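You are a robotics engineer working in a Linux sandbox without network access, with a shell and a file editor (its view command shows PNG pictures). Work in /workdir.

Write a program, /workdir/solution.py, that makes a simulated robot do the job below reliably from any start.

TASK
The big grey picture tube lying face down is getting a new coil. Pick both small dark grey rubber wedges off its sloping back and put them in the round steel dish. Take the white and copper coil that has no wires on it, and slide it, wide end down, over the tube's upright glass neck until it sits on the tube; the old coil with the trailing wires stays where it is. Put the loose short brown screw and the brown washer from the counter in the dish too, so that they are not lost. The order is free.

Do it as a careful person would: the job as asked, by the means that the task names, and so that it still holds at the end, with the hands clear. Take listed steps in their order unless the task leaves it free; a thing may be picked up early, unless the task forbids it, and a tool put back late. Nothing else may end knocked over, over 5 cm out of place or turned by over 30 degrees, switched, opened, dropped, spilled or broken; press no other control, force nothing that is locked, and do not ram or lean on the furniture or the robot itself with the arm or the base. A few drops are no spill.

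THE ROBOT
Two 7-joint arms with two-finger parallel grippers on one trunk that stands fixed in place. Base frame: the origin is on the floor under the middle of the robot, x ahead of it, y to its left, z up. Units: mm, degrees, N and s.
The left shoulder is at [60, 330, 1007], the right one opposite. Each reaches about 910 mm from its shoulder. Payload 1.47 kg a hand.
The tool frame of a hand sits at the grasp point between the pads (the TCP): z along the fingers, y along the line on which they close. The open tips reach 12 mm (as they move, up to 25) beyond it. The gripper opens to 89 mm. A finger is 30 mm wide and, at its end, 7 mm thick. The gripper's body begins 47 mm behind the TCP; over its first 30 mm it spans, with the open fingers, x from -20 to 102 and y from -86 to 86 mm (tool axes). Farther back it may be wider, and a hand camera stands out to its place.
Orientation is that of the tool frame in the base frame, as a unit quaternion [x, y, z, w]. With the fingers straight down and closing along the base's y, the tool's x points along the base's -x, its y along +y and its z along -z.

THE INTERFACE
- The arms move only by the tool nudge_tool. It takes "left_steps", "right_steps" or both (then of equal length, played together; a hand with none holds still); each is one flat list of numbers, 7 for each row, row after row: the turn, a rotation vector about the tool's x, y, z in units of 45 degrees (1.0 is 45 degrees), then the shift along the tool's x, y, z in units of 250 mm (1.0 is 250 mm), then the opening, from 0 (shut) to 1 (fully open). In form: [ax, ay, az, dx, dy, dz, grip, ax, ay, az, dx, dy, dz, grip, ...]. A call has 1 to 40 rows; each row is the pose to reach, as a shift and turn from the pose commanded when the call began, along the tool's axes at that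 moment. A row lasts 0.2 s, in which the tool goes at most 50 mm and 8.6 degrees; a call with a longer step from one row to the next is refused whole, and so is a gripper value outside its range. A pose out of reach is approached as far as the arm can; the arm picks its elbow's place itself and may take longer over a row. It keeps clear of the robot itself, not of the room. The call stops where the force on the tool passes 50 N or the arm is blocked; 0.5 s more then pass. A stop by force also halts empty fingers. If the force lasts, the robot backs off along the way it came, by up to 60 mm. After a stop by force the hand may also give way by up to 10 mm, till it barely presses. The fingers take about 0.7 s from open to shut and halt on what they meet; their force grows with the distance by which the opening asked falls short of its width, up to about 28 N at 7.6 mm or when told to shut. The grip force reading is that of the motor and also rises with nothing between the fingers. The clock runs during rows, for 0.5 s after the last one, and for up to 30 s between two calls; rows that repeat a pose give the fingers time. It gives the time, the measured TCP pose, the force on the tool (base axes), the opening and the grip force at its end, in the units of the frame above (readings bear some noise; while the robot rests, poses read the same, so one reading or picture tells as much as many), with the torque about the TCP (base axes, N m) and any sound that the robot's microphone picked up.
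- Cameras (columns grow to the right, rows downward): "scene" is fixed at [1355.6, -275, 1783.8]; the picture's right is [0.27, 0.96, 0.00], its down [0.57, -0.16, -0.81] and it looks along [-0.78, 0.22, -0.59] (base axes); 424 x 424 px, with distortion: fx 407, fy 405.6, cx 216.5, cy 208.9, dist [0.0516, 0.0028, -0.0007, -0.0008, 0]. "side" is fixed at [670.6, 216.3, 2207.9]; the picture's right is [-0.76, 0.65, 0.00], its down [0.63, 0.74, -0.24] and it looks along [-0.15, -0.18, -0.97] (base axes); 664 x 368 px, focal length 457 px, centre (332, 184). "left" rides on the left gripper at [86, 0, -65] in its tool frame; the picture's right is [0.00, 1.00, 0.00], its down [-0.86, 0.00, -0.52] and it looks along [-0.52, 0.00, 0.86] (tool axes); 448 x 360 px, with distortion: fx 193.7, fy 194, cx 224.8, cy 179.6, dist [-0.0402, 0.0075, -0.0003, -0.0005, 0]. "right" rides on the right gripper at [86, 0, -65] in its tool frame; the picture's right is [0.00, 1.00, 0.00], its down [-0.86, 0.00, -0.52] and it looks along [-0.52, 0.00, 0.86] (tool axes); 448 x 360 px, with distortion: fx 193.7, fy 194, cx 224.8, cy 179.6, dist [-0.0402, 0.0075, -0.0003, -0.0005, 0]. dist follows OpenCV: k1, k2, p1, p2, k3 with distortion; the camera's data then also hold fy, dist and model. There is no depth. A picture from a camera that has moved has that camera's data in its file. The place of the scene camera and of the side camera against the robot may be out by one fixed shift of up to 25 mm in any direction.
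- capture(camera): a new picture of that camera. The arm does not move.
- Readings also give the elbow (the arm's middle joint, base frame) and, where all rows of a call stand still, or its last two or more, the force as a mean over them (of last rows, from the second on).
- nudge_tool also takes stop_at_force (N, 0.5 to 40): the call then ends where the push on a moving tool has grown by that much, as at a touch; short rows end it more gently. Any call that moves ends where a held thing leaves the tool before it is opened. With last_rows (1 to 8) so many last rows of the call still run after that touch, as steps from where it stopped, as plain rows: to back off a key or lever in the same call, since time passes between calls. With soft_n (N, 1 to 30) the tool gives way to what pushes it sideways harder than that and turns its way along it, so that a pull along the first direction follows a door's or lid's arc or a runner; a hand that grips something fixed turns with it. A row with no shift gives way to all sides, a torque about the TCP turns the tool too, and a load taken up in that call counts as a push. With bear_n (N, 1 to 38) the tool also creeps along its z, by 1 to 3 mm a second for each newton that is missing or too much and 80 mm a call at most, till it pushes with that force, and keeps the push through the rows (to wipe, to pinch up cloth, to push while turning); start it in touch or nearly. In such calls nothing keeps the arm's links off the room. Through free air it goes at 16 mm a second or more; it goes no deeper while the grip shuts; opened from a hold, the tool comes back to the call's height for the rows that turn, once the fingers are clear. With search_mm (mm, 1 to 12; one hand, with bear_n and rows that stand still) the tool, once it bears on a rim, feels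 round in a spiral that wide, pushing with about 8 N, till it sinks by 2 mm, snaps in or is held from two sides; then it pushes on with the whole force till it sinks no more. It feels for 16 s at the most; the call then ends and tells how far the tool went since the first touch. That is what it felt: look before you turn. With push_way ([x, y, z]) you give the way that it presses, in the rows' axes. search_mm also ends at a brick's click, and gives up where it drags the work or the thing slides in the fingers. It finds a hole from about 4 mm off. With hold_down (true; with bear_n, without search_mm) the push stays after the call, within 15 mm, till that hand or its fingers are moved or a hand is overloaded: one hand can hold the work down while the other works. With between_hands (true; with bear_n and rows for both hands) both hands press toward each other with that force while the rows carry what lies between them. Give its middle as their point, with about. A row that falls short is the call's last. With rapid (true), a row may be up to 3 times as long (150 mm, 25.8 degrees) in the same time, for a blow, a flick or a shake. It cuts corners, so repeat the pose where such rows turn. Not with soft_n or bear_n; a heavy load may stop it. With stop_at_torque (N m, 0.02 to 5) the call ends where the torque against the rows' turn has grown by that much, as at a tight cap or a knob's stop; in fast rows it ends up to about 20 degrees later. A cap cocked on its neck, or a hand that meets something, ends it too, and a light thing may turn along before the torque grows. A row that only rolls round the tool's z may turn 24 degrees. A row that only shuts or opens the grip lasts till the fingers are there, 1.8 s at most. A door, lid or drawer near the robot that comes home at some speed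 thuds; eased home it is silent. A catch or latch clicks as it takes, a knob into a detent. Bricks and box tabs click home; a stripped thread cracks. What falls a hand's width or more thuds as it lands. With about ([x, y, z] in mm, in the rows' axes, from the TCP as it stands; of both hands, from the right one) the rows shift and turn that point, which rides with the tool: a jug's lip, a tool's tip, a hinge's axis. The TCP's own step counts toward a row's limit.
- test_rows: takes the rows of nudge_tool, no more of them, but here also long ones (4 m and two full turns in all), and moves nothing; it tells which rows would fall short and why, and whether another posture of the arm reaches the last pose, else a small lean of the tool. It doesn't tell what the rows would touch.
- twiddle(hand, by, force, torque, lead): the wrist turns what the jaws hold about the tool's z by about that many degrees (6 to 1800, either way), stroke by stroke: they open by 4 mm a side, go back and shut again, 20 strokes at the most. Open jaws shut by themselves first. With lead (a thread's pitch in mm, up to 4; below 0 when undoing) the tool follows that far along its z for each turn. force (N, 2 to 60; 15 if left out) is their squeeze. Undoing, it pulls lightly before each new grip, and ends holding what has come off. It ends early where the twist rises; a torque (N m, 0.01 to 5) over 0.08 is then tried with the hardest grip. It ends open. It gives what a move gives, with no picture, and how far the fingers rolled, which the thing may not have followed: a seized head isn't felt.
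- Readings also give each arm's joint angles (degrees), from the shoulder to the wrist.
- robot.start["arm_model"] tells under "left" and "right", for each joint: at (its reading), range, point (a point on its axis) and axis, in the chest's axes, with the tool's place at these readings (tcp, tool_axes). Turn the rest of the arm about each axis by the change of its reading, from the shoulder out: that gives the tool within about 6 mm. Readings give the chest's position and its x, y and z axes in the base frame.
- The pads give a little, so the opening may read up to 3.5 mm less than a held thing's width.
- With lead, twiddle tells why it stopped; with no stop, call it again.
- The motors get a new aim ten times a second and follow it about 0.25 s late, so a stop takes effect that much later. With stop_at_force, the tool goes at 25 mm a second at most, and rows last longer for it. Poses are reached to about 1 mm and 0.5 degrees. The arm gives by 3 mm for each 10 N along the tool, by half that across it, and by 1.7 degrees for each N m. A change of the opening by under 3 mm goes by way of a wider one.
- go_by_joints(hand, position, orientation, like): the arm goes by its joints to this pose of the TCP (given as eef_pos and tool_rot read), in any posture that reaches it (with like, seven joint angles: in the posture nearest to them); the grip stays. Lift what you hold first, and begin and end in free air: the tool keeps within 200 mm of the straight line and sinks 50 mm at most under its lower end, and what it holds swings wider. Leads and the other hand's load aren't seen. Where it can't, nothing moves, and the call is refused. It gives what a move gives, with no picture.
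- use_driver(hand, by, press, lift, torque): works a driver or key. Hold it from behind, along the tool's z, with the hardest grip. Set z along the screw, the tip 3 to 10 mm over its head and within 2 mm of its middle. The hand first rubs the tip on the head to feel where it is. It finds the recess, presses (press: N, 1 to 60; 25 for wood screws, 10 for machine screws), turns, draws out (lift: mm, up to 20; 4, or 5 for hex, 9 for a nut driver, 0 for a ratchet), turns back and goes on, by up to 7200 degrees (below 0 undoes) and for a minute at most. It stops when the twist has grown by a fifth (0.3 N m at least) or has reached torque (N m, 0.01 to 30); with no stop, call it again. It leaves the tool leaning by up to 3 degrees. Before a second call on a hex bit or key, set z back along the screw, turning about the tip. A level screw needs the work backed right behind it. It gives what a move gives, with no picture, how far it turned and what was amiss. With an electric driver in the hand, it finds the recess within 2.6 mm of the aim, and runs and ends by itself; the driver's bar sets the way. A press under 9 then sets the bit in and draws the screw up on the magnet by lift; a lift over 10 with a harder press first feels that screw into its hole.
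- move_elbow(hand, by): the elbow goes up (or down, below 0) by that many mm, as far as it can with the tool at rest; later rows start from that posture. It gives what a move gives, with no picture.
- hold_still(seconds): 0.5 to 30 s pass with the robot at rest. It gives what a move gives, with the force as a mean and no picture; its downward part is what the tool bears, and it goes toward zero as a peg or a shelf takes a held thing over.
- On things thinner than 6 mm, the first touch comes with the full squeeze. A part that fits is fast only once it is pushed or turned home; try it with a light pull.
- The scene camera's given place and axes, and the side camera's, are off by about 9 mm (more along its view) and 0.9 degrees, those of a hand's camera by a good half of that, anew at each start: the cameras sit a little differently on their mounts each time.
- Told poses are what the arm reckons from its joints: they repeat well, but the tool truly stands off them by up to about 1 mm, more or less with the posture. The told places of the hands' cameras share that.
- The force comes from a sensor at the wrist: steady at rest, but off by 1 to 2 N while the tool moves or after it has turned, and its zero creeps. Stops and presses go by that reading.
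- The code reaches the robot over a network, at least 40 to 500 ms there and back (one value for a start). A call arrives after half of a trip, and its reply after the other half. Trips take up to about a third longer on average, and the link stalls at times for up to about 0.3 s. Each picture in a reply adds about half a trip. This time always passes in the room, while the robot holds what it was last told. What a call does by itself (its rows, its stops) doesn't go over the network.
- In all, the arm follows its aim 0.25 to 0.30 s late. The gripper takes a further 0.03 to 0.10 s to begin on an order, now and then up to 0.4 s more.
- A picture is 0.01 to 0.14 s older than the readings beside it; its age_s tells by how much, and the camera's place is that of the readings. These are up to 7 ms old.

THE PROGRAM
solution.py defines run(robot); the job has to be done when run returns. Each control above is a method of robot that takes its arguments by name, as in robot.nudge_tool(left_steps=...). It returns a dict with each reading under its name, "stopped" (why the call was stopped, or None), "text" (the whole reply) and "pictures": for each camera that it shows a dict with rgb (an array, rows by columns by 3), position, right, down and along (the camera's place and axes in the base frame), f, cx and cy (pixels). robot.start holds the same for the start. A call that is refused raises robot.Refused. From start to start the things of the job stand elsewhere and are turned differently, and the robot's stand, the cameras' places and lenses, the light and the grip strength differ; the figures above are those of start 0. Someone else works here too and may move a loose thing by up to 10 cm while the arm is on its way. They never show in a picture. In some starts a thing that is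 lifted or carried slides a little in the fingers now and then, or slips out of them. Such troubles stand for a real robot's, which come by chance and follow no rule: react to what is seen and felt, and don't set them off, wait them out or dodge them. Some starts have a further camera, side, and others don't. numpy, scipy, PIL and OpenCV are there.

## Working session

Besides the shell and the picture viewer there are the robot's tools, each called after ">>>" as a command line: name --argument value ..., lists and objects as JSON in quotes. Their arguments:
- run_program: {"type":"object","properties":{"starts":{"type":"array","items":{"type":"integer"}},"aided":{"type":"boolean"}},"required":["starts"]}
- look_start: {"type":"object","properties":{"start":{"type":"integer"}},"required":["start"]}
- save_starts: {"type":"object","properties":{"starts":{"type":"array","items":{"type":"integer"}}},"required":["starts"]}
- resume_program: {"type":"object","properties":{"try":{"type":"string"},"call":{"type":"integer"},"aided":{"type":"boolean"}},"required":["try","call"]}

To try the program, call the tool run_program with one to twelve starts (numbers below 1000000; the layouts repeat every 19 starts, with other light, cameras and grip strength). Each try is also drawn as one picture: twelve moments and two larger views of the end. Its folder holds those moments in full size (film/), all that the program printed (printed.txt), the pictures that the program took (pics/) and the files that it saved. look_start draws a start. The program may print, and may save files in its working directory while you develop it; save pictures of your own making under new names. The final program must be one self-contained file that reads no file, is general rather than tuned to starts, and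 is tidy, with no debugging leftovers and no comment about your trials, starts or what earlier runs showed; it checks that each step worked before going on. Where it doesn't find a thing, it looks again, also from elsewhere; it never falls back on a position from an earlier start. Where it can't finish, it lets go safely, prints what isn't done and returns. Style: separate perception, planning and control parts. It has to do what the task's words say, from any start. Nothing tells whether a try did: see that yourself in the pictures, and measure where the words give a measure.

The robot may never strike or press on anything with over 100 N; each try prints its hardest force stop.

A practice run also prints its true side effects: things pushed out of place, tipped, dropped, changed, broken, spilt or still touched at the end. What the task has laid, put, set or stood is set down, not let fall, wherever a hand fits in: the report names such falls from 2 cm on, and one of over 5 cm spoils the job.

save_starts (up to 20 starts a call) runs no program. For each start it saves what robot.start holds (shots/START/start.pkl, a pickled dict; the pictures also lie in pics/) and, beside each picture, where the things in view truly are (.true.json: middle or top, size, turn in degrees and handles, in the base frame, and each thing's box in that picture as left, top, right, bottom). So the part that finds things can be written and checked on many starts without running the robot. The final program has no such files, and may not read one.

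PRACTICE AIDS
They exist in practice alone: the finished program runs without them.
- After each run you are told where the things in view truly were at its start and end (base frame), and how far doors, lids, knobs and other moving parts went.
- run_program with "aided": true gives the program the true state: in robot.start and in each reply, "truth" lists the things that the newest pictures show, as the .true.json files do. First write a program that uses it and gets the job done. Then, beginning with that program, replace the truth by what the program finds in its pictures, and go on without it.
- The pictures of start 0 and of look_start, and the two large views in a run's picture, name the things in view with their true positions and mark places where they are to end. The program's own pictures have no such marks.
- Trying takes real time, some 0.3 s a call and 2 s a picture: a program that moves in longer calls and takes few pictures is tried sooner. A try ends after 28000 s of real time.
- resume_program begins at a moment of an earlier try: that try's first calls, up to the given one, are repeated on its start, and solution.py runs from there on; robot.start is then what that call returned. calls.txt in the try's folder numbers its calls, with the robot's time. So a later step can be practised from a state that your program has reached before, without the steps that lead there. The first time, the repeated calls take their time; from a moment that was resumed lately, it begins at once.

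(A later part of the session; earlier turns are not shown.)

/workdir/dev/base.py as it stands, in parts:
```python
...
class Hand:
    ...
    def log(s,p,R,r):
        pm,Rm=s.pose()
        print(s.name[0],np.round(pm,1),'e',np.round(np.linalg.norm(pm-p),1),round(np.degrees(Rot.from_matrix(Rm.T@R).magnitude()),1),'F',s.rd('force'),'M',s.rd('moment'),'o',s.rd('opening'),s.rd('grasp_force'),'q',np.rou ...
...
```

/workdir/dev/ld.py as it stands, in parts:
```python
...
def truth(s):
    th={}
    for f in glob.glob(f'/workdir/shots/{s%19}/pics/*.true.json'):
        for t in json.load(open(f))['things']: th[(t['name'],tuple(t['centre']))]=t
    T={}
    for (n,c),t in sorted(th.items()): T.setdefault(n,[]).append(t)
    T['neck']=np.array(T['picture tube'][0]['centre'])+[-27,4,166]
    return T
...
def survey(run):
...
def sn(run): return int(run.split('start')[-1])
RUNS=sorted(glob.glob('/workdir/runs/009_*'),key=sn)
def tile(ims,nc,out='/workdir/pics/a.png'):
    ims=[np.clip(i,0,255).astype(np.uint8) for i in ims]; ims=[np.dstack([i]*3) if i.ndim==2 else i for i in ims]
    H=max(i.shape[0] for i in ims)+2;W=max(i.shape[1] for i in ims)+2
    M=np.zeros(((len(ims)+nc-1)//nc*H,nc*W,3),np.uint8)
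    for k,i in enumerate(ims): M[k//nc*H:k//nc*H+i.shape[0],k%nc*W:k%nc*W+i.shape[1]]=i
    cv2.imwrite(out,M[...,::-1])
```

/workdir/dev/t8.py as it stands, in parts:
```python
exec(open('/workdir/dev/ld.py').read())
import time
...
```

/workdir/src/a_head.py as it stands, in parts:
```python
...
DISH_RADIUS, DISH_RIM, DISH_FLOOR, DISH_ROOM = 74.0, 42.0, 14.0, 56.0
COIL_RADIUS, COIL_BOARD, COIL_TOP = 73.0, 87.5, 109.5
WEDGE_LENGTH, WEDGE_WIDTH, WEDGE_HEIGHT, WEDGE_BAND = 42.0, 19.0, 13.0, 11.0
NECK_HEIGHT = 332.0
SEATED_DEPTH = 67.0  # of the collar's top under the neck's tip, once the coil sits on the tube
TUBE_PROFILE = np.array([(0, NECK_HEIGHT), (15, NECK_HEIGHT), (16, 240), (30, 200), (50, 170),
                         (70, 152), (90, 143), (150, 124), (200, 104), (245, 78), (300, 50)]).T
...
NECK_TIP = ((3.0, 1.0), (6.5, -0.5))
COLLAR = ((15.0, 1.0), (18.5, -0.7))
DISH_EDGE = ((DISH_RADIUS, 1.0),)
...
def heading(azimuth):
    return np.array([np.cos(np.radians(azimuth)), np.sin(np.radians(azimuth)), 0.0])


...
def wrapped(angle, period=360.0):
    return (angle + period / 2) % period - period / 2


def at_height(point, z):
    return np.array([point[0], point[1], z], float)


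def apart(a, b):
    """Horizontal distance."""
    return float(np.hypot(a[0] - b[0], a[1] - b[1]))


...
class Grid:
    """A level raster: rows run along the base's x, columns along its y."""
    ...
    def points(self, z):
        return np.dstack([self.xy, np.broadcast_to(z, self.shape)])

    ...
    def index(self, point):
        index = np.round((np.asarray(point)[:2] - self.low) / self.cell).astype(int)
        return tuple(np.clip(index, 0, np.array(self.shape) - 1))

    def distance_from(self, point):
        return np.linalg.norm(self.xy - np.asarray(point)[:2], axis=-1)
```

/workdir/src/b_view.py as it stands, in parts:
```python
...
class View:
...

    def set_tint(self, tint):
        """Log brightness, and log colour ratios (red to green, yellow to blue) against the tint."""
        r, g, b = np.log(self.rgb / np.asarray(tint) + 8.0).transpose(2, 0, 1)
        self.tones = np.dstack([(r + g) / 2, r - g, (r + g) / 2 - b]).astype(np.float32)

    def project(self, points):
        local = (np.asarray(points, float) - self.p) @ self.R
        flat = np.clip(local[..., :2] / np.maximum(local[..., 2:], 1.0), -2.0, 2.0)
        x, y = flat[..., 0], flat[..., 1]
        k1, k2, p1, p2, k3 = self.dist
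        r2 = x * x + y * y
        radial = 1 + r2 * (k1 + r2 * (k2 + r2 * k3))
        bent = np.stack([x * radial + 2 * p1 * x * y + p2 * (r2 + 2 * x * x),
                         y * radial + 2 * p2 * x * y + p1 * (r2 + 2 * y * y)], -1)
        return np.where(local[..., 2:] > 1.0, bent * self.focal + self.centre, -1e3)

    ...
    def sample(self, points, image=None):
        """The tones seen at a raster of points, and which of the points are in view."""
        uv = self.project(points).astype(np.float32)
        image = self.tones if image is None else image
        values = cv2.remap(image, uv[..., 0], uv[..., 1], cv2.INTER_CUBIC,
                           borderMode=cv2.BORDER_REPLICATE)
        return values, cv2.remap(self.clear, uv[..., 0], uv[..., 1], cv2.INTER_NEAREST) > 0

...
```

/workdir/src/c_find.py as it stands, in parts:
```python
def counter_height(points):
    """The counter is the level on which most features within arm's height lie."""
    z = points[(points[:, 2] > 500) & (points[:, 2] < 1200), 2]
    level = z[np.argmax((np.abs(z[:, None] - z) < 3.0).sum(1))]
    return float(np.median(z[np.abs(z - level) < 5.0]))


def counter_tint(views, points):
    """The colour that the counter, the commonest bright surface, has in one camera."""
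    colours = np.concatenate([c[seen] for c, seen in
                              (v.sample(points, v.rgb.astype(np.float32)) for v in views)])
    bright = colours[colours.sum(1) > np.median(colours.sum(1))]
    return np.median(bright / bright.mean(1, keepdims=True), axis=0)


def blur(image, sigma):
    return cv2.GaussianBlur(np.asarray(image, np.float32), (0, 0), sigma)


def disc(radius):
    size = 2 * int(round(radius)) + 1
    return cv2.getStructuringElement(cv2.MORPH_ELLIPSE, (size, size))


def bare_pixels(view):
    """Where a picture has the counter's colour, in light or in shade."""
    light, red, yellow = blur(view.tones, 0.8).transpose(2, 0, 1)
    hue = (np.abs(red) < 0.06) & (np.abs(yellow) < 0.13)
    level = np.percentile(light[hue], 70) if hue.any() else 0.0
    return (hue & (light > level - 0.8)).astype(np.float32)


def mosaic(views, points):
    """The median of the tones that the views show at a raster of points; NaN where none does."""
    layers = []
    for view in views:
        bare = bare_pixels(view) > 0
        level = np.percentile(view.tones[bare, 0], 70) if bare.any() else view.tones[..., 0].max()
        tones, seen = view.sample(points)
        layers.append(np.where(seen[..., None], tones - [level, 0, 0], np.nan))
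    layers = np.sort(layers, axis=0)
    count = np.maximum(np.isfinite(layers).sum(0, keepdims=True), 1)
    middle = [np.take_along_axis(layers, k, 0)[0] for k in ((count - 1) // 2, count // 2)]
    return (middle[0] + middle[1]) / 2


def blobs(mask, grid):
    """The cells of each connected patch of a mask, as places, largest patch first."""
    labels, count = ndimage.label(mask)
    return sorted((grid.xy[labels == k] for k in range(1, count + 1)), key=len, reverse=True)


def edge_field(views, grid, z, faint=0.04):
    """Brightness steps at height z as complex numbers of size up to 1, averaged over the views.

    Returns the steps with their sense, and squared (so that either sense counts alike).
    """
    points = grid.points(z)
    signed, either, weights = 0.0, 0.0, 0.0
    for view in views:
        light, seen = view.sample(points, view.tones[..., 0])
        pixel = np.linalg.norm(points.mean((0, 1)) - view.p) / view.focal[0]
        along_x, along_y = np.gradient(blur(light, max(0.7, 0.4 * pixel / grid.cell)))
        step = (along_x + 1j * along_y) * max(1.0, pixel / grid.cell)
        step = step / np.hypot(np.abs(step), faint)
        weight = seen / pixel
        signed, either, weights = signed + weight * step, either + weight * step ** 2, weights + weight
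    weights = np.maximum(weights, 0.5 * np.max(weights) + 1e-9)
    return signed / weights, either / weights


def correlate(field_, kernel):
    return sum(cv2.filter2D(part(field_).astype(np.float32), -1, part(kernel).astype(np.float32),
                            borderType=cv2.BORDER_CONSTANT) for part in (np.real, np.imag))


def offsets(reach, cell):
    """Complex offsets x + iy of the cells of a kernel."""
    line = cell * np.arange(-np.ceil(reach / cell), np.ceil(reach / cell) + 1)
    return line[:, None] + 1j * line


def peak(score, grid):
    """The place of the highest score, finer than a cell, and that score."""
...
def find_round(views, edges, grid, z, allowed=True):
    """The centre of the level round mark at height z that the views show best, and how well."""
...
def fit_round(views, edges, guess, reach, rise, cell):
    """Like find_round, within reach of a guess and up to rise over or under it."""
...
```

View /workdir/pics/a.png

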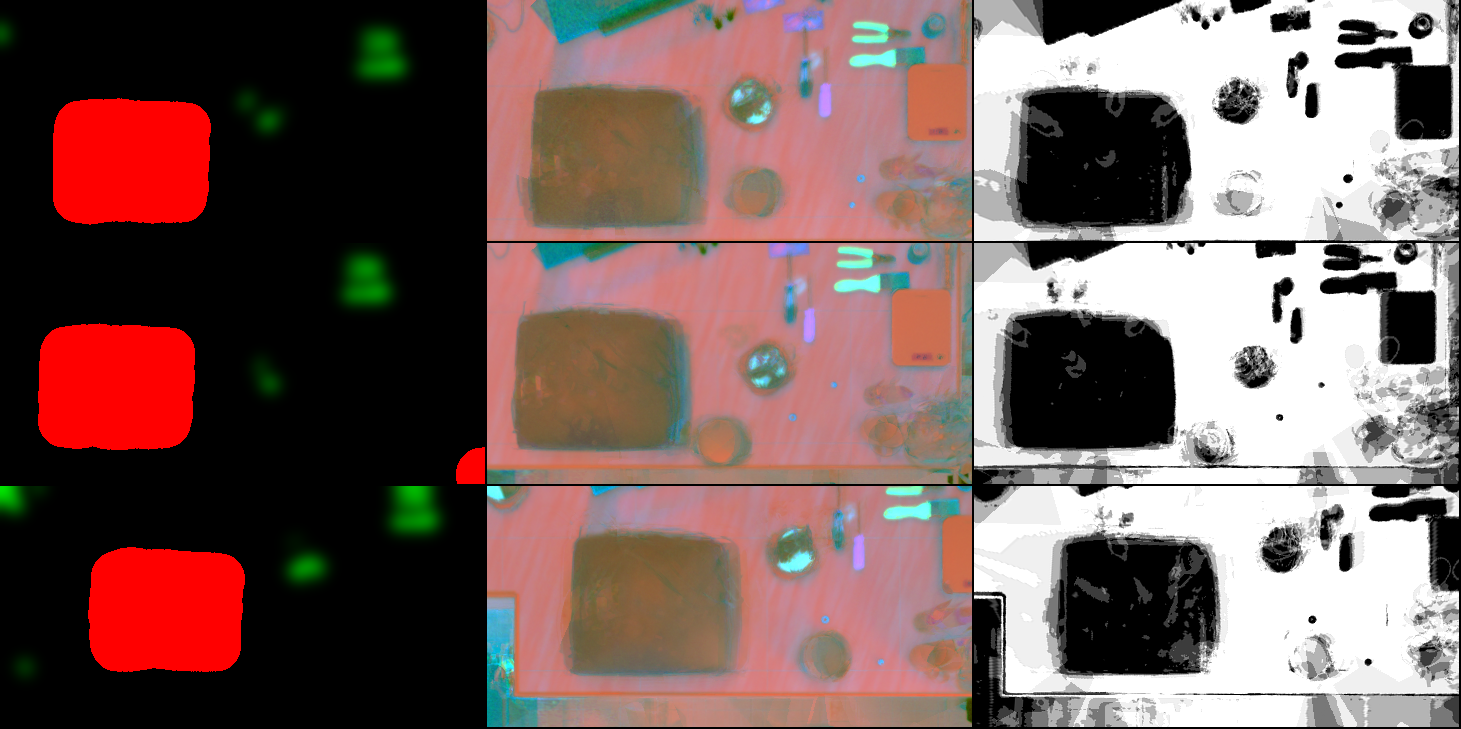

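```bash
cd /workdir && cat >> dev/ld.py <<'E'
def tinted(run):
    V,m,P=survey(run); z=counter_height(P)
    g=Grid((380,-750),(1100,700),6.0); tints={}
    for h in HANDS:
        tints[h]=counter_tint([v for v in V if v.hand==h],g.points(z))
    for v in V: v.set_tint(tints[v.hand])
    return V,z,P
r=lambda a,n=1:np.round(np.asarray(a,float),n)
np.set_printoptions(suppress=True,linewidth=200)
E
cat > dev/t9.py <<'E'
exec(open('/workdir/dev/ld.py').read())
ims=[]
for run in RUNS[0:10:2]:
    V,z,P=tinted(run); T=truth(sn(run))
    g=Grid((380,-750),(1000,0),3.0)
    tc=np.array(T['picture tube'][0]['centre'])
    for h in (0,40,80,120,200):
        M=mosaic(V,g.points(z+h))
        M=np.dstack([blur(np.nan_to_num(M[...,k]),1) for k in range(3)])
        im=(M*[100,500,500]+[200,128,128]).clip(0,255).astype(np.uint8)
        occ=(M[...,0]<-0.7)|(abs(M[...,1])>0.07)|(abs(M[...,2])>0.11)
        im=np.where(occ[...,None],im,im//4+190).astype(np.uint8)
        for c,rad in ((tc+[-47,-801,0],32),(tc+[-151,-801,0],43)):
            cv2.circle(im,g.index(c)[::-1],int(rad/3),(0,0,0),1)
        ims.append(im[::-1,::-1])
tile(ims,5)
E
python3 -W ignore dev/t9.py
```

```text
(no output)
```

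View /workdir/pics/a.png

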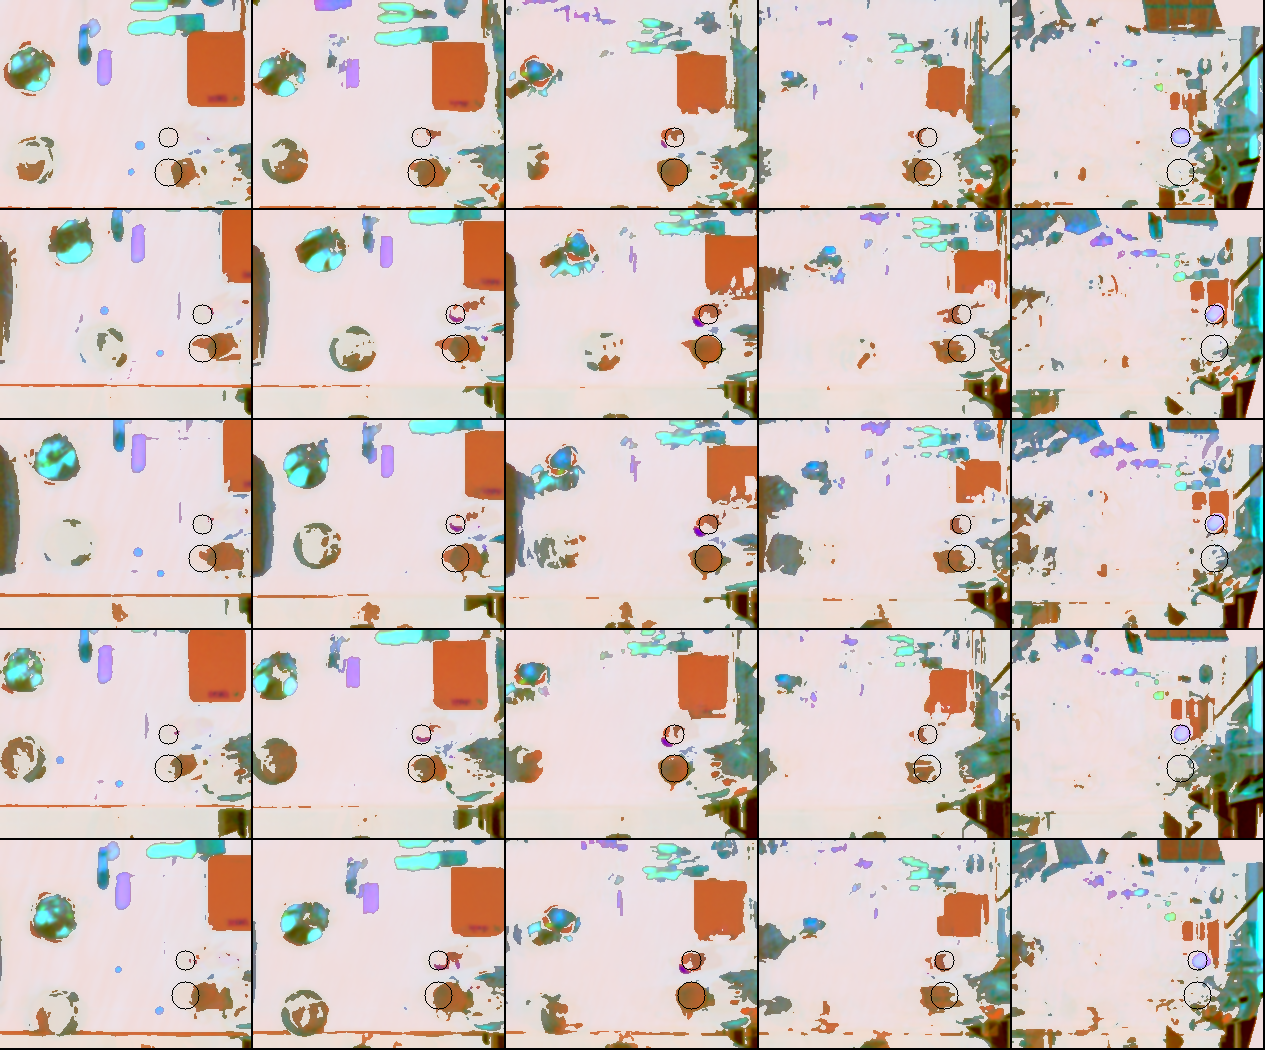

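```bash
cd /workdir && cat > dev/t9.py <<'E'
exec(open('/workdir/dev/ld.py').read())
import time
ims=[]
for run in RUNS:
    V,z,P=tinted(run); T=truth(sn(run)); t0=time.time()
    g=Grid((380,-750),(1000,100),3.0)
    tc=np.array(T['picture tube'][0]['centre'])
    hs=np.arange(0,250,5.0); C=[]
    for h in hs:
        S=[];n=0
        for v in V:
            t,ok=v.sample(g.points(z+h)); 
            l=t[...,0]-t[...,2]
            ax,ay=np.gradient(blur(l,0.7)); s=ax+1j*ay; s=s/np.hypot(abs(s),0.05)*ok
            S.append(s);n=n+ok
        S=np.array(S)
        C.append(blur((abs(S.sum(0))**2-(abs(S)**2).sum(0))/np.maximum(n*(n-1.0),6),2.0))
    C=np.array(C)
    best=C.max(0); H=hs[C.argmax(0)]
    im=cv2.applyColorMap((H).astype(np.uint8),cv2.COLORMAP_JET)[...,::-1].copy()
    im[best<0.2]=255
    for c,rad in ((tc+[-47,-801,0],32),(tc+[-151,-801,0],43)):
        cv2.circle(im,g.index(c)[::-1],int(rad/3),(0,0,0),1)
    for p in P[P[:,2]>z+30]: cv2.circle(im,g.index(p)[::-1],1,(255,0,255),-1)
    ims.append(im[::-1,::-1]); print(time.time()-t0)
tile(ims,5)
E
python3 -W ignore dev/t9.py | tail -1
```

```text
2.471027135848999
```

View /workdir/pics/a.png

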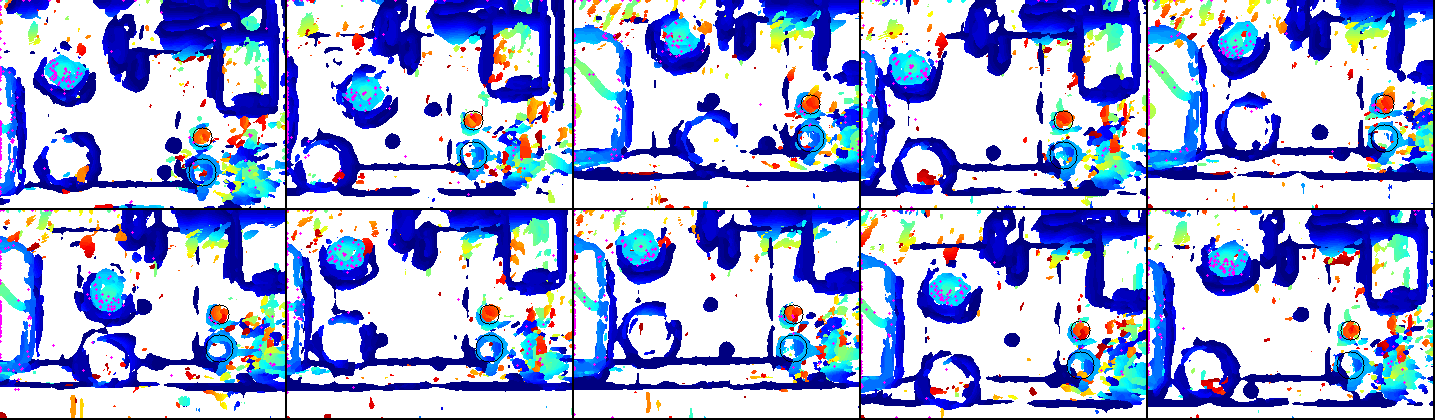

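```bash
cd /workdir && python3 - <<'E'
s=open('src/c_find.py').read()
a=s.index('def bare_pixels'); b=s.index('def blobs')
s=s[:a]+'''def mosaic(views, points):
    """The median of the tones that the views show at a raster of points; NaN where none does."""
    layers = []
    for view in views:
        tones, seen = view.sample(points)
        layers.append(np.where(seen[..., None], tones, np.nan))
    layers = np.sort(layers, axis=0)
    count = np.maximum(np.isfinite(layers).sum(0, keepdims=True), 1)
    middle = [np.take_along_axis(layers, k, 0)[0] for k in ((count - 1) // 2, count // 2)]
    return (middle[0] + middle[1]) / 2


'''+s[b:]
a=s.index('def edge_field'); b=s.index('def correlate')
s=s[:a]+'''def steps_seen(view, grid, z, faint=0.04):
    """Brightness steps at height z, as complex numbers of size up to 1, and how sharp the view is."""
    points = grid.points(z)
    light, seen = view.sample(points, view.tones[..., 0])
    pixel = np.linalg.norm(points[grid.shape[0] // 2, grid.shape[1] // 2] - view.p) / view.focal[0]
    along_x, along_y = np.gradient(blur(light, max(0.7, 0.4 * pixel / grid.cell)))
    step = (along_x + 1j * along_y) * np.float32(max(1.0, pixel / grid.cell))
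    return step / np.hypot(np.abs(step), faint), seen / np.float32(pixel)


def edge_field(views, grid, z):
    """The steps averaged over the views: with their sense, and squared, so either sense counts."""
    steps, weights = map(np.array, zip(*(steps_seen(view, grid, z) for view in views)))
    weights = weights / np.maximum(weights.sum(0), 0.5 * weights.sum(0).max() + 1e-9)
    return (weights * steps).sum(0), (weights * steps ** 2).sum(0)


'''+s[b:]
open('src/c_find.py','w').write(s)
s=open('src/b_view.py').read()
a=s.index('    def set_tint'); b=s.index('    def project')
s=s[:a]+'''    def set_tint(self, tint):
        """Tones are logs of brightness, redness and yellowness; the lit counter has about 0, 0, 0."""
        r, g, b = np.log(self.rgb / np.asarray(tint) + 8.0).transpose(2, 0, 1)
        light, red, yellow = (r + g) / 2, r - g, (r + g) / 2 - b
        counter_hue = (np.abs(red) < 0.06) & (np.abs(yellow) < 0.1)
        level = np.percentile(light[counter_hue] if counter_hue.sum() > 2000 else light, 75)
        self.tones = np.dstack([light - level, red, yellow]).astype(np.float32)

'''+s[b:]
open('src/b_view.py','w').write(s)
E
cat >> src/c_find.py <<'E'


def clutter_heights(views, grid, counter):
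    """How high things stand over the counter, from the height at which their edges agree."""
    levels, agreement = np.arange(0.0, 250.0, 5.0), []
    for level in levels:
        steps, weights = map(np.array, zip(*(steps_seen(v, grid, counter + level) for v in views)))
        steps, count = steps * (weights > 0), (weights > 0).sum(0)
        pairs = np.abs(steps.sum(0)) ** 2 - (np.abs(steps) ** 2).sum(0)
        agreement.append(blur(pairs / np.maximum(count * (count - 1), 6), 2.0))
    plain, count = 0, 0
    for view in views:
        tones, seen = view.sample(grid.points(counter))
        light, red, yellow = blur(tones, 1.0).transpose(2, 0, 1)
        smooth = blur(np.abs(steps_seen(view, grid, counter)[0]), 2.0) < 0.4
        plain = plain + (seen & smooth & (light > -0.6) & (np.abs(red) < 0.06) & (np.abs(yellow) < 0.1))
        count = count + seen
    return levels, np.array(agreement), plain / np.maximum(count, 1)
E
cat > dev/t9.py <<'E'
exec(open('/workdir/dev/ld.py').read())
import time
ims=[]
for run in RUNS:
    V,z,P=tinted(run); T=truth(sn(run)); t0=time.time()
    g=Grid((380,-750),(1000,100),3.0)
    tc=np.array(T['picture tube'][0]['centre'])
    hs,C,plain=clutter_heights(V,g,z)
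    best=C.max(0); H=hs[C.argmax(0)]
    im=cv2.applyColorMap((H).astype(np.uint8),cv2.COLORMAP_JET)[...,::-1].copy()
    im[best<0.22]=255
    im[plain>0.3]=200
    for c,rad in ((tc+[-47,-801,0],32),(tc+[-151,-801,0],43)):
        cv2.circle(im,g.index(c)[::-1],int(rad/3),(0,0,0),1)
    ims.append(im[::-1,::-1]); print(time.time()-t0)
tile(ims,5)
E
python3 -W ignore dev/t9.py | tail -1
```

```text
2.1166465282440186
```

View /workdir/pics/a.png

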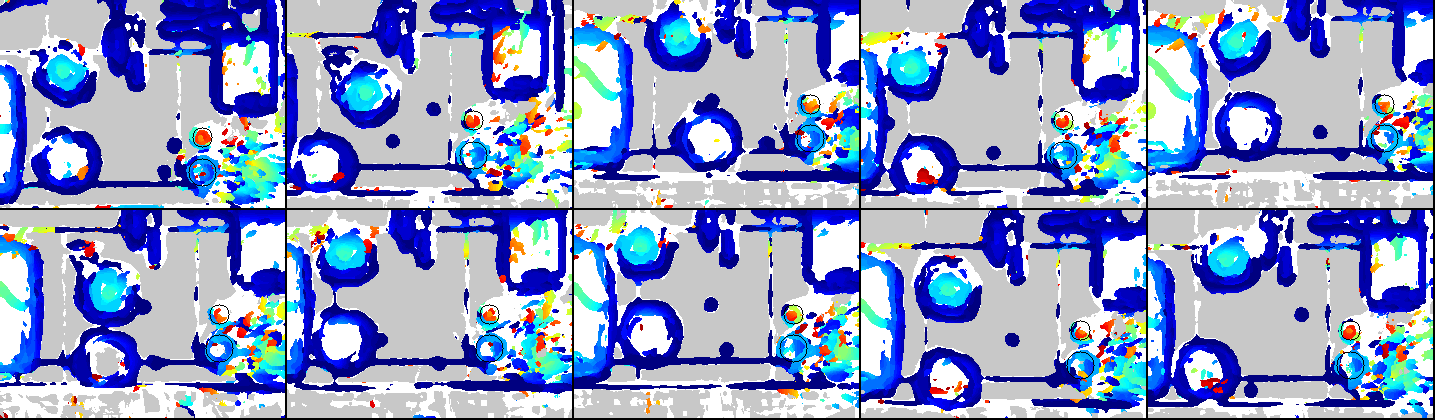

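```bash
cd /workdir && python3 - <<'E'
s=open('src/c_find.py').read()
s=s[:s.index('def clutter_heights')].rstrip()+'\n'
open('src/c_find.py','w').write(s)
E
cat > src/d_things.py <<'E'


@dataclass
class Thing:
    kind: str             # "brass" (the screw or the washer), "wedge" or "coil"
    foot: np.ndarray      # the middle of its underside
    azimuth: float = 0.0  # of a wedge, from the thick end to the thin one
    slope: float = 0.0    # of a wedge, upward in that direction
    score: float = 0.0


@dataclass
class Scene:
    """What stands where on the counter; rasters are on grid and count from the counter up."""
    grid: Grid
    counter: float
    neck: np.ndarray = None   # its tip
    tube: np.ndarray = None   # raster of the tube's back
    clutter: np.ndarray = None  # raster of what is no part of the job
    bare: np.ndarray = None   # mask of the free counter
    dish: np.ndarray = None   # the middle of its rim
    things: list = field(default_factory=list)  # loose things of the job outside the dish
    stored: list = field(default_factory=list)  # things put in the dish, as (kind, offset, azimuth)

    def ground(self, grid):
        """The height of the tube's back or of the counter under each cell of a grid."""
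        cells = ((grid.xy - self.grid.low) / self.grid.cell).astype(np.float32)
        return self.counter + cv2.remap(self.tube, cells[..., 1], cells[..., 0], cv2.INTER_LINEAR)

    def of_kind(self, kind):
        return [thing for thing in self.things if thing.kind == kind]


def find_tube(views, grid, counter):
    """The tip of the neck and the raster of the tube's back, or None."""
    light, _, yellow = mosaic(views, grid.points(counter + 50.0)).transpose(2, 0, 1)
    dark = ((light < -0.3) & (yellow < -0.1)).astype(np.uint8)
    dark = cv2.morphologyEx(dark, cv2.MORPH_CLOSE, disc(18 / grid.cell))
    dark = cv2.morphologyEx(dark, cv2.MORPH_OPEN, disc(90 / grid.cell))
    for cells in blobs(dark, grid)[:2]:
        middle, size, angle = cv2.minAreaRect(cells.astype(np.float32))
        tip, _ = fit_round(views, NECK_TIP, at_height(middle, counter + NECK_HEIGHT), 45, 3, 1.0)
        tip, score = fit_round(views, NECK_TIP, tip, 4, 6, 0.5)
        if score > 0.55:
            along = np.abs((grid.xy - tip[:2]) @ heading(angle + 90 * (size[1] > size[0]))[:2])
            across = np.sqrt(np.maximum(grid.distance_from(tip) ** 2 - along ** 2, 0.0))
            back = np.interp(grid.distance_from(tip), *TUBE_PROFILE)
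            back = np.minimum(back, np.interp(across, (140, 200), (NECK_HEIGHT, 85)))
            inside = (along < TUBE_SIZE[0] / 2) & (across < TUBE_SIZE[1] / 2)
            return tip, (back * inside).astype(np.float32)
    return None


def find_coil(views, scene, near, reach):
    """The upright coil on the counter: a collar's ring over copper windings."""
    grid = Grid.around(near, reach + COIL_RADIUS, 2.0)
    light, red, _ = mosaic(views, grid.points(scene.counter + 30.0)).transpose(2, 0, 1)
    copper = blur((red > 0.2) & (light < -0.2), 35 / grid.cell) > 0.02
    allowed = copper & (grid.distance_from(near) < reach) & (scene.ground(grid) == scene.counter)
    top, _ = find_round(views, COLLAR, grid, scene.counter + COIL_TOP, allowed)
    top, score = fit_round(views, COLLAR, top, 4, 3, 0.7)
    if score < 0.4 or not allowed.any():
        return []
    return [Thing("coil", at_height(top, scene.counter), score=score)]


def find_dish(views, scene, near, reach):
    """The middle of the dish's rim, or None."""
    grid = Grid.around(near, reach + DISH_RADIUS + 10, 2.5)
    allowed = (grid.distance_from(near) < reach) & (scene.ground(grid) == scene.counter)
    for coil in scene.of_kind("coil"):
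        allowed &= grid.distance_from(coil.foot) > COIL_RADIUS + 40
    rim, score = find_round(views, DISH_EDGE, grid, scene.counter + DISH_RIM, allowed)
    print('   dish', np.round(rim), round(score, 2))
    return rim if score > 0.3 else None


def find_brass(views, scene, near, reach):
    """The screw and the washer: small, dark and brown, each by itself on the counter."""
    grid = Grid.around(near, reach + 40, 1.5)
    light, red, yellow = np.nan_to_num(mosaic(views, grid.points(scene.counter + 3.0))).transpose(2, 0, 1)
    blue = blur(light - yellow, 1.0)
    around = cv2.morphologyEx(blue, cv2.MORPH_CLOSE, disc(18 / grid.cell))
    dark = ndimage.binary_fill_holes(around - blue > 0.5)
    found = []
    for cells in blobs(cv2.morphologyEx(dark.astype(np.uint8), cv2.MORPH_OPEN, disc(3)), grid):
        middle = cells.mean(0)
        distance = grid.distance_from(middle)
        inside, outside = distance < 9, (distance > 22) & (distance < 32)
        brown = np.mean((yellow + red)[inside]) - np.median((yellow + red)[outside])
        alone = np.mean((light[outside] > -0.9) & (np.abs(red[outside]) < 0.1) & (np.abs(yellow[outside]) < 0.25))
        area, length = len(cells) * grid.cell ** 2, max(cv2.minAreaRect(cells.astype(np.float32))[1])
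        if 150 < area < 1000 and length < 40 and apart(middle, near) < reach:
            print('   brass', np.round(middle), area, round(length), '%.2f %.2f' % (brown, alone))
            if brown > 0.1 and alone > 0.55:
                found.append(Thing("brass", at_height(middle, scene.counter), score=alone))
    return found


def wedge_kernels(azimuth, cell):
    """Templates about the middle of a wedge's pale band: the band's edges, and the outline."""
    way = np.exp(1j * np.radians(azimuth))
    at = offsets(WEDGE_LENGTH, cell) / way
    along, across = at.real, np.abs(at.imag)

    def line(distance, span):
        weights = np.exp(-0.5 * (distance / max(0.7 * cell, 1.0)) ** 2) * span
        return weights / weights.sum()

    within, beyond = across < 8, (across > 13) & (across < 22)
    band = sum(sense * (line(along + 3.5 * sense, within) - 0.7 * line(along + 3.5 * sense, beyond))
               for sense in (-1, 1)) * way / 2
    thick_end = -WEDGE_BAND - WEDGE_LENGTH / 2
    sides = line(across - WEDGE_WIDTH / 2, (along > thick_end) & (along < 6))
    return band, (0.3 * line(along - thick_end, within) - 0.7 * sides) * way ** 2


def match_wedge(views, grid, z, azimuths):
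    """For each cell, how well a wedge's band would lie there, and at which azimuth."""
    signed, either = edge_field(views, grid, z)
    scores = []
    for azimuth in azimuths:
        band, outline = wedge_kernels(azimuth, grid.cell)
        scores.append(np.sqrt(np.maximum(correlate(signed, band), 0) *
                              np.maximum(correlate(either, outline), 0)))
    return np.max(scores, axis=0), np.asarray(azimuths)[np.argmax(scores, axis=0)]


def find_wedges(views, scene, near, reach):
    """Wedges on the tube's back or on the counter, best first."""
    grid = Grid.around(near, reach + WEDGE_LENGTH, 1.7)
    scores, azimuths = match_wedge(views, grid, scene.ground(grid) + 7.0, np.arange(0.0, 360.0, 12.0))
    scores *= grid.distance_from(near) < reach
    found = []
    for _ in range(4):
        band, score = peak(scores, grid)
        scores[grid.distance_from(band) < WEDGE_LENGTH / 2] = 0.0
        close, fits = Grid.around(band, WEDGE_LENGTH + 6, 1.0), []
        ground = scene.ground(close)
        for rise in (1.0, 4.0, 7.0, 10.0, 13.0):
            fine, turned = match_wedge(views, close, ground + rise,
                                       azimuths[grid.index(band)] + np.arange(-12.0, 13.0, 3.0))
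            place, fit = peak(fine * (close.distance_from(band) < 7), close)
            fits.append((fit - 0.003 * abs(rise - 7.0), turned[close.index(place)], place, rise))
        fit, azimuth, band, rise = max(fits, key=lambda f: f[0])
        middle, ahead = band - WEDGE_BAND * heading(azimuth)[:2], 15 * heading(azimuth)[:2]
        low, level, high = (ground[close.index(middle + k * ahead)] for k in (-1, 0, 1))
        print('   wedge', np.round(middle), azimuth, rise, '%.2f %.2f' % (score, fit))
        if fit > 0.25:
            found.append(Thing("wedge", at_height(middle, level), wrapped(azimuth),
                               np.degrees(np.arctan2(high - low, 30.0)), fit))
    return sorted(found, key=lambda thing: -thing.score)
E
sed -i 's/^NECK_HEIGHT = 332.0/NECK_HEIGHT, TUBE_SIZE = 332.0, (495.0, 405.0)/' src/a_head.py
cat > dev/t10.py <<'E'
exec(open('/workdir/dev/ld.py').read())
import time
for run in RUNS:
    V,z,P=tinted(run); T=truth(sn(run)); t0=time.time()
    g=Grid((380,-750),(1100,700),3.0)
    S=Scene(g,z); S.neck,S.tube=find_tube(V,g,z)
    print(sn(run),'neck',r(S.neck-T['neck']))
    S.things=find_coil(V,S,(700,-150),450)
    print('  coil',[(r(c.foot[:2]-T['spare yoke'][0]['centre'][:2]),r(c.score,2)) for c in S.things])
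    S.dish=find_dish(V,S,(650,-150),450); print('  dish',r(S.dish-T['steel parts dish'][0]['centre']))
    B=find_brass(V,S,(650,-150),450); print('  brass true',T['tube screw'][0]['centre'],T['tube washer'][0]['centre'],len(B))
    W=find_wedges(V,S,S.neck,260); print('  wedge true',[w['centre'] for w in T['rubber wedge']],[(r(w.foot[2]),r(w.slope)) for w in W],'t %.1f'%(time.time()-t0))
E
python3 -W ignore dev/t10.py
```

```text
1 neck [-0.8  2.2  0.8]
  coil [(array([1.4, 2.4]), np.float64(0.67))]
   dish [521. -95. 944.] 0.48
  dish [-0.4  1.  23.3]
   brass [1027. -250.] 636.75 37 0.19 0.57
   brass [741. -99.] 627.75 37 1.35 0.68
   brass [ 566. -417.] 490.5 24 0.38 1.00
   brass [ 265. -354.] 414.0 23 0.07 0.56
   brass [ 238. -168.] 348.75 27 -0.01 0.80
   brass [ 487. -391.] 306.0 18 0.46 1.00
   brass [ 457. -123.] 182.25 20 0.01 1.00
   brass [1034. -289.] 166.5 14 0.28 0.76
  brass true [484.0, -394.0, 911.0] [564.0, -422.0, 901.0] 5
   wedge [577. 217.] 72.0 7.0 0.47 0.52
   wedge [520. 329.] 342.0 13.0 0.44 0.55
   wedge [588. 456.] 66.0 7.0 0.42 0.50
   wedge [568. 450.] 207.0 4.0 0.42 0.47
  wedge true [[523.0, 327.0, 1050.0], [576.0, 216.0, 1052.0]] [(np.float64(1044.6), np.float64(20.6)), (np.float64(1044.9), np.float64(20.8)), (np.float64(1024.2), np.float64(-17.3)), (np.float64(1024.9), np.float64(4.7))] t 3.6
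2 neck [ 1.6 -1.3 -1.1]
  coil [(array([ 2.9, -0.9]), np.float64(0.68))]
   dish [504. -10. 944.] 0.4
  dish [ 2.8 -8.6 22.9]
   brass [ 271. -295.] 544.5 35 -0.01 0.17
   brass [ 578. -213.] 452.25 22 0.33 1.00
   brass [ 277. -251.] 353.25 33 0.01 0.13
   brass [ 674. -337.] 294.75 18 0.39 1.00
  brass true [672.0, -336.0, 911.0] [575.0, -213.0, 901.0] 2
   wedge [574. 376.] 339.0 10.0 0.48 0.57
   wedge [629. 262.] 72.0 10.0 0.38 0.46
   wedge [664. 503.] 114.0 1.0 0.34 0.40
   wedge [622. 494.] 207.0 1.0 0.33 0.46
  wedge true [[573.0, 377.0, 1050.0], [626.0, 266.0, 1052.0]] [(np.float64(1044.6), np.float64(21.1)), (np.float64(1044.1), np.float64(20.0)), (np.float64(1025.4), np.float64(4.7)), (np.float64(1024.2), np.float64(-18.4))] t 3.3
3 neck [ 0.2 -0.5 -2.3]
  coil [(array([-1. ,  1.2]), np.float64(0.65))]
   dish [ 584. -300.  941.] 0.67
  dish [-2.  -0.7 20.2]
   brass [ 699. -310.] 486.0 24 0.45 1.00
   brass [ 859. -195.] 472.5 33 1.35 0.44
   brass [ 573. -477.] 317.25 20 0.53 1.00
   brass [ 552. -245.] 227.25 19 0.10 1.00
  brass true [572.0, -479.0, 911.0] [700.0, -313.0, 901.0] 3
   wedge [666. 350.] 219.0 7.0 0.47 0.51
   wedge [623. 226.] 345.0 7.0 0.45 0.54
   wedge [689. 354.] 63.0 7.0 0.44 0.50
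   wedge [676. 114.] 69.0 10.0 0.44 0.54
  wedge true [[623.0, 227.0, 1050.0], [676.0, 116.0, 1052.0]] [(np.float64(1041.6), np.float64(20.6)), (np.float64(1041.7), np.float64(20.8)), (np.float64(1020.5), np.float64(8.7)), (np.float64(1021.0), np.float64(-17.5))] t 3.4
5 neck [ 0.2  0.2 -2.9]
  coil [(array([0.9, 1.2]), np.float64(0.73))]
   dish [500. -80. 942.] 0.43
  dish [ 2.5  1.2 21.1]
   brass [ 543. -291.] 582.75 27 0.52 1.00
   brass [ 972. -462.] 450.0 22 1.19 0.49
   brass [802. -11.] 409.5 25 1.14 0.25
   brass [ 271. -254.] 389.25 32 0.05 0.48
   brass [1071.    6.] 362.25 21 -0.50 0.94
   brass [633.  22.] 355.5 20 0.60 0.81
   brass [ 263. -361.] 351.0 24 0.17 0.32
   brass [ 435. -110.] 337.5 25 0.03 0.93
   brass [ 319. -348.] 211.5 21 0.05 0.10
  brass true [632.0, 21.0, 911.0] [542.0, -295.0, 901.0] 2
   wedge [572. 327.] 342.0 10.0 0.47 0.57
   wedge [627. 216.] 69.0 7.0 0.44 0.47
   wedge [640. 454.] 66.0 1.0 0.40 0.53
   wedge [638. 450.] 243.0 1.0 0.38 0.49
  wedge true [[573.0, 327.0, 1050.0], [626.0, 216.0, 1052.0]] [(np.float64(1042.6), np.float64(20.4)), (np.float64(1022.0), np.float64(-17.5)), (np.float64(1023.6), np.float64(16.8)), (np.float64(1042.8), np.float64(20.8))] t 3.7
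7 neck [-0.5 -0.5 -1.1]
  coil [(array([ 1. , -0.8]), np.float64(0.71))]
   dish [ 626. -193.  942.] 0.55
  dish [ 0.5 -2.8 21.4]
   brass [ 848. -147.] 551.25 28 1.15 0.21
   brass [ 605. -411.] 540.0 26 0.46 1.00
   brass [ 886. -204.] 472.5 27 1.21 0.20
   brass [ 542. -478.] 348.75 20 0.55 1.00
   brass [ 264. -359.] 346.5 27 0.11 0.50
   brass [ 273. -249.] 202.5 19 0.05 0.79
   brass [ 231. -222.] 191.25 15 0.00 0.77
  brass true [540.0, -478.0, 911.0] [605.0, -412.0, 901.0] 2
   wedge [621. 227.] 339.0 10.0 0.48 0.53
   wedge [676. 113.] 69.0 10.0 0.43 0.50
   wedge [688. 353.] 63.0 4.0 0.42 0.52
   wedge [667. 372.] 288.0 1.0 0.42 0.49
  wedge true [[623.0, 227.0, 1050.0], [676.0, 116.0, 1052.0]] [(np.float64(1042.7), np.float64(20.5)), (np.float64(1022.6), np.float64(-17.4)), (np.float64(1042.8), np.float64(20.6)), (np.float64(1013.6), np.float64(22.0))] t 3.5
8 neck [ 0.3 -0.3 -2. ]
  coil [(array([ 0.3, -1. ]), np.float64(0.74))]
   dish [ 548. -215.  942.] 0.56
  dish [-2.5 -3.3 20.5]
   brass [ 710. -329.] 468.0 22 0.39 1.00
   brass [ 210. -244.] 407.25 30 0.06 0.99
   brass [ 543. -362.] 315.0 21 0.44 1.00
   brass [ 719. -205.] 218.25 18 1.17 0.38
  brass true [542.0, -363.0, 911.0] [712.0, -329.0, 901.0] 2
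   wedge [677. 164.] 66.0 7.0 0.47 0.50
   wedge [666. 423.] 288.0 4.0 0.43 0.49
   wedge [689. 405.] 63.0 4.0 0.41 0.49
   wedge [669. 398.] 207.0 4.0 0.40 0.48
  wedge true [[623.0, 277.0, 1050.0], [676.0, 166.0, 1052.0]] [(np.float64(1042.0), np.float64(21.1)), (np.float64(1012.0), np.float64(22.1)), (np.float64(1021.2), np.float64(-17.4)), (np.float64(1022.1), np.float64(4.8))] t 3.4
11 neck [-1.7 -0.3 -2.3]
  coil [(array([-1.9,  0.8]), np.float64(0.64))]
   dish [608. -64. 943.] 0.5
  dish [-3.6 -2.6 21.7]
   brass [ 300. -284.] 627.75 32 0.05 0.66
   brass [ 237. -170.] 497.25 36 -0.01 0.77
   brass [ 611. -179.] 454.5 23 0.38 1.00
   brass [ 541. -355.] 357.75 21 0.55 1.00
   brass [ 268. -251.] 189.0 18 0.04 0.64
   brass [ 227. -226.] 159.75 14 0.01 0.79
  brass true [541.0, -355.0, 911.0] [613.0, -179.0, 901.0] 2
   wedge [676. 214.] 72.0 7.0 0.48 0.50
   wedge [619. 326.] 342.0 10.0 0.45 0.53
   wedge [686. 453.] 63.0 4.0 0.40 0.52
   wedge [684. 449.] 243.0 4.0 0.39 0.50
  wedge true [[623.0, 327.0, 1050.0], [676.0, 216.0, 1052.0]] [(np.float64(1042.5), np.float64(20.5)), (np.float64(1022.7), np.float64(-16.6)), (np.float64(1043.3), np.float64(20.7)), (np.float64(1024.1), np.float64(16.4))] t 3.7
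12 neck [ 0.   0.7 -2.6]
  coil [(array([1.9, 0.7]), np.float64(0.62))]
   dish [ 635. -117.  942.] 0.51
  dish [ 2.2 -0.  21.4]
   brass [894. -64.] 609.75 40 0.97 0.12
   brass [ 263. -360.] 567.0 32 -0.27 0.32
   brass [ 584. -353.] 522.0 24 0.51 1.00
   brass [ 242. -167.] 519.75 35 -0.00 0.63
   brass [ 719. -307.] 387.0 21 0.65 1.00
   brass [ 946. -164.] 191.25 19 0.00 0.87
  brass true [717.0, -308.0, 911.0] [582.0, -354.0, 901.0] 2
   wedge [622. 279.] 339.0 7.0 0.51 0.55
   wedge [677. 165.] 69.0 7.0 0.44 0.45
   wedge [689. 404.] 69.0 1.0 0.39 0.52
   wedge [687. 401.] 243.0 1.0 0.38 0.47
  wedge true [[623.0, 277.0, 1050.0], [676.0, 166.0, 1052.0]] [(np.float64(1042.8), np.float64(20.5)), (np.float64(1022.5), np.float64(-18.1)), (np.float64(1023.7), np.float64(16.8)), (np.float64(1042.9), np.float64(20.7))] t 3.7
14 neck [-0.9 -1.  -0.5]
  coil [(array([-0.4, -1.3]), np.float64(0.73))]
   dish [ 484. -155.  944.] 0.54
  dish [-1.8 -1.9 23.5]
   brass [ 262. -285.] 679.5 38 -0.04 0.59
   brass [ 491. -475.] 479.25 24 0.42 1.00
   brass [ 613. -352.] 317.25 20 0.50 1.00
   brass [ 728. -190.] 252.0 22 0.99 0.52
   brass [451. -87.] 234.0 21 0.10 1.00
   brass [1089.  -79.] 153.0 14 -0.36 0.79
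  brass true [614.0, -350.0, 911.0] [493.0, -474.0, 901.0] 3
   wedge [571. 276.] 345.0 7.0 0.48 0.52
   wedge [625. 164.] 69.0 10.0 0.44 0.53
   wedge [617. 399.] 216.0 1.0 0.38 0.47
   wedge [638. 402.] 66.0 4.0 0.36 0.51
  wedge true [[573.0, 277.0, 1050.0], [626.0, 166.0, 1052.0]] [(np.float64(1045.2), np.float64(20.6)), (np.float64(1044.8), np.float64(20.5)), (np.float64(1024.6), np.float64(-17.3)), (np.float64(1024.0), np.float64(8.2))] t 3.8
17 neck [-0.8 -1.3 -2.8]
  coil [(array([-0.8, -1.1]), np.float64(0.65))]
   dish [518. -65. 942.] 0.43
  dish [ 0.2 -2.  21.2]
   brass [ 461. -204.] 472.5 22 0.44 1.00
   brass [ 689. -359.] 337.5 19 0.49 1.00
   brass [ 957. -252.] 333.0 20 -0.03 0.72
   brass [845. -95.] 267.75 22 1.15 0.37
   brass [ 903. -105.] 177.75 18 0.57 0.65
  brass true [690.0, -358.0, 911.0] [461.0, -204.0, 901.0] 3
   wedge [571. 326.] 342.0 7.0 0.51 0.58
   wedge [626. 213.] 72.0 7.0 0.43 0.47
   wedge [636. 452.] 63.0 4.0 0.40 0.50
   wedge [618. 446.] 207.0 1.0 0.37 0.46
  wedge true [[573.0, 327.0, 1050.0], [626.0, 216.0, 1052.0]] [(np.float64(1042.5), np.float64(20.1)), (np.float64(1022.4), np.float64(-17.1)), (np.float64(1042.4), np.float64(20.7)), (np.float64(1023.1), np.float64(4.0))] t 3.6
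```

```bash
cd /workdir && cat > dev/t11.py <<'E'
exec(open('/workdir/dev/ld.py').read())
R_=np.arange(48,84,1.5); out={}
for run in RUNS:
    V,z,P=tinted(run); T=truth(sn(run))
    c=np.array(T['steel parts dish'][0]['centre']); g=Grid.around(c,100,1.5); d=g.xy-c[:2]; u=np.exp(1j*np.arctan2(d[...,1],d[...,0])); rr=g.distance_from(c)
    for h in (0,7,14,21,28,35,42):
        s,e=edge_field(V,g,900+h)
        out.setdefault(('s',h),[]).append([np.mean((s/u).real[abs(rr-x)<0.8]) for x in R_])
        out.setdefault(('e',h),[]).append([np.mean((e/u**2).real[abs(rr-x)<0.8]) for x in R_])
print('      ',' '.join('%4.0f'%x for x in R_))
for k in sorted(out): print(k[0],'%3d'%k[1],' ',' '.join('%4.0f'%(100*x) for x in np.mean(out[k],0)))
E
python3 -W ignore dev/t11.py
```

```text
         48   50   51   52   54   56   57   58   60   62   63   64   66   68   69   70   72   74   75   76   78   80   81   82
e   0     11   14   19   23   27   31   35   39   42   44   46   47   49   49   47   45   42   39   37   37   35   34   34   34
e   7     11   13   18   21   25   30   36   45   54   60   57   52   47   42   38   37   36   34   35   36   37   37   37   37
e  14     14   17   20   21   25   31   40   50   55   59   62   58   48   38   30   27   28   31   34   36   38   39   39   39
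e  21     15   17   20   25   31   38   44   51   56   55   49   42   35   31   31   32   32   34   36   38   40   43   43   43
e  28     17   21   25   29   32   35   37   39   40   40   39   37   31   27   28   35   43   49   51   49   46   43   40   37
e  35     20   23   24   25   26   25   26   25   25   24   23   24   28   40   53   62   62   58   54   48   42   37   31   26
e  42     17   18   20   19   19   17   17   17   19   22   26   32   38   45   51   56   63   65   62   53   36   22   15   13
s   0    -16  -20  -25  -28  -31  -33  -35  -34  -30  -23  -14   -8   -2    2    6   12   17   24   31   36   40   45   48   49
s   7    -18  -21  -26  -28  -28  -27  -24  -22  -24  -28  -34  -37  -33  -19    0   17   30   40   47   51   54   56   56   55
s  14    -24  -26  -26  -21  -14   -7   -3   -9  -25  -43  -56  -59  -42  -15   10   29   42   49   53   55   57   57   56   55
s  21    -20  -17  -15  -16  -18  -21  -22  -25  -28  -29  -25  -16   -4    7   16   20   26   34   43   50   54   56   57   56
s  28    -24  -26  -28  -28  -27  -24  -18  -13   -8   -2    3    5    7   13   20   27   33   39   43   45   46   45   45   45
s  35    -21  -21  -22  -21  -19  -16  -12   -8   -4    1    3    5   11   26   41   53   56   51   42   33   30   28   27   26
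s  42    -15  -15  -14  -12   -8   -8   -5   -3   -0    4   10   19   26   32   38   46   51   51   44   30   19   10   10   13
```

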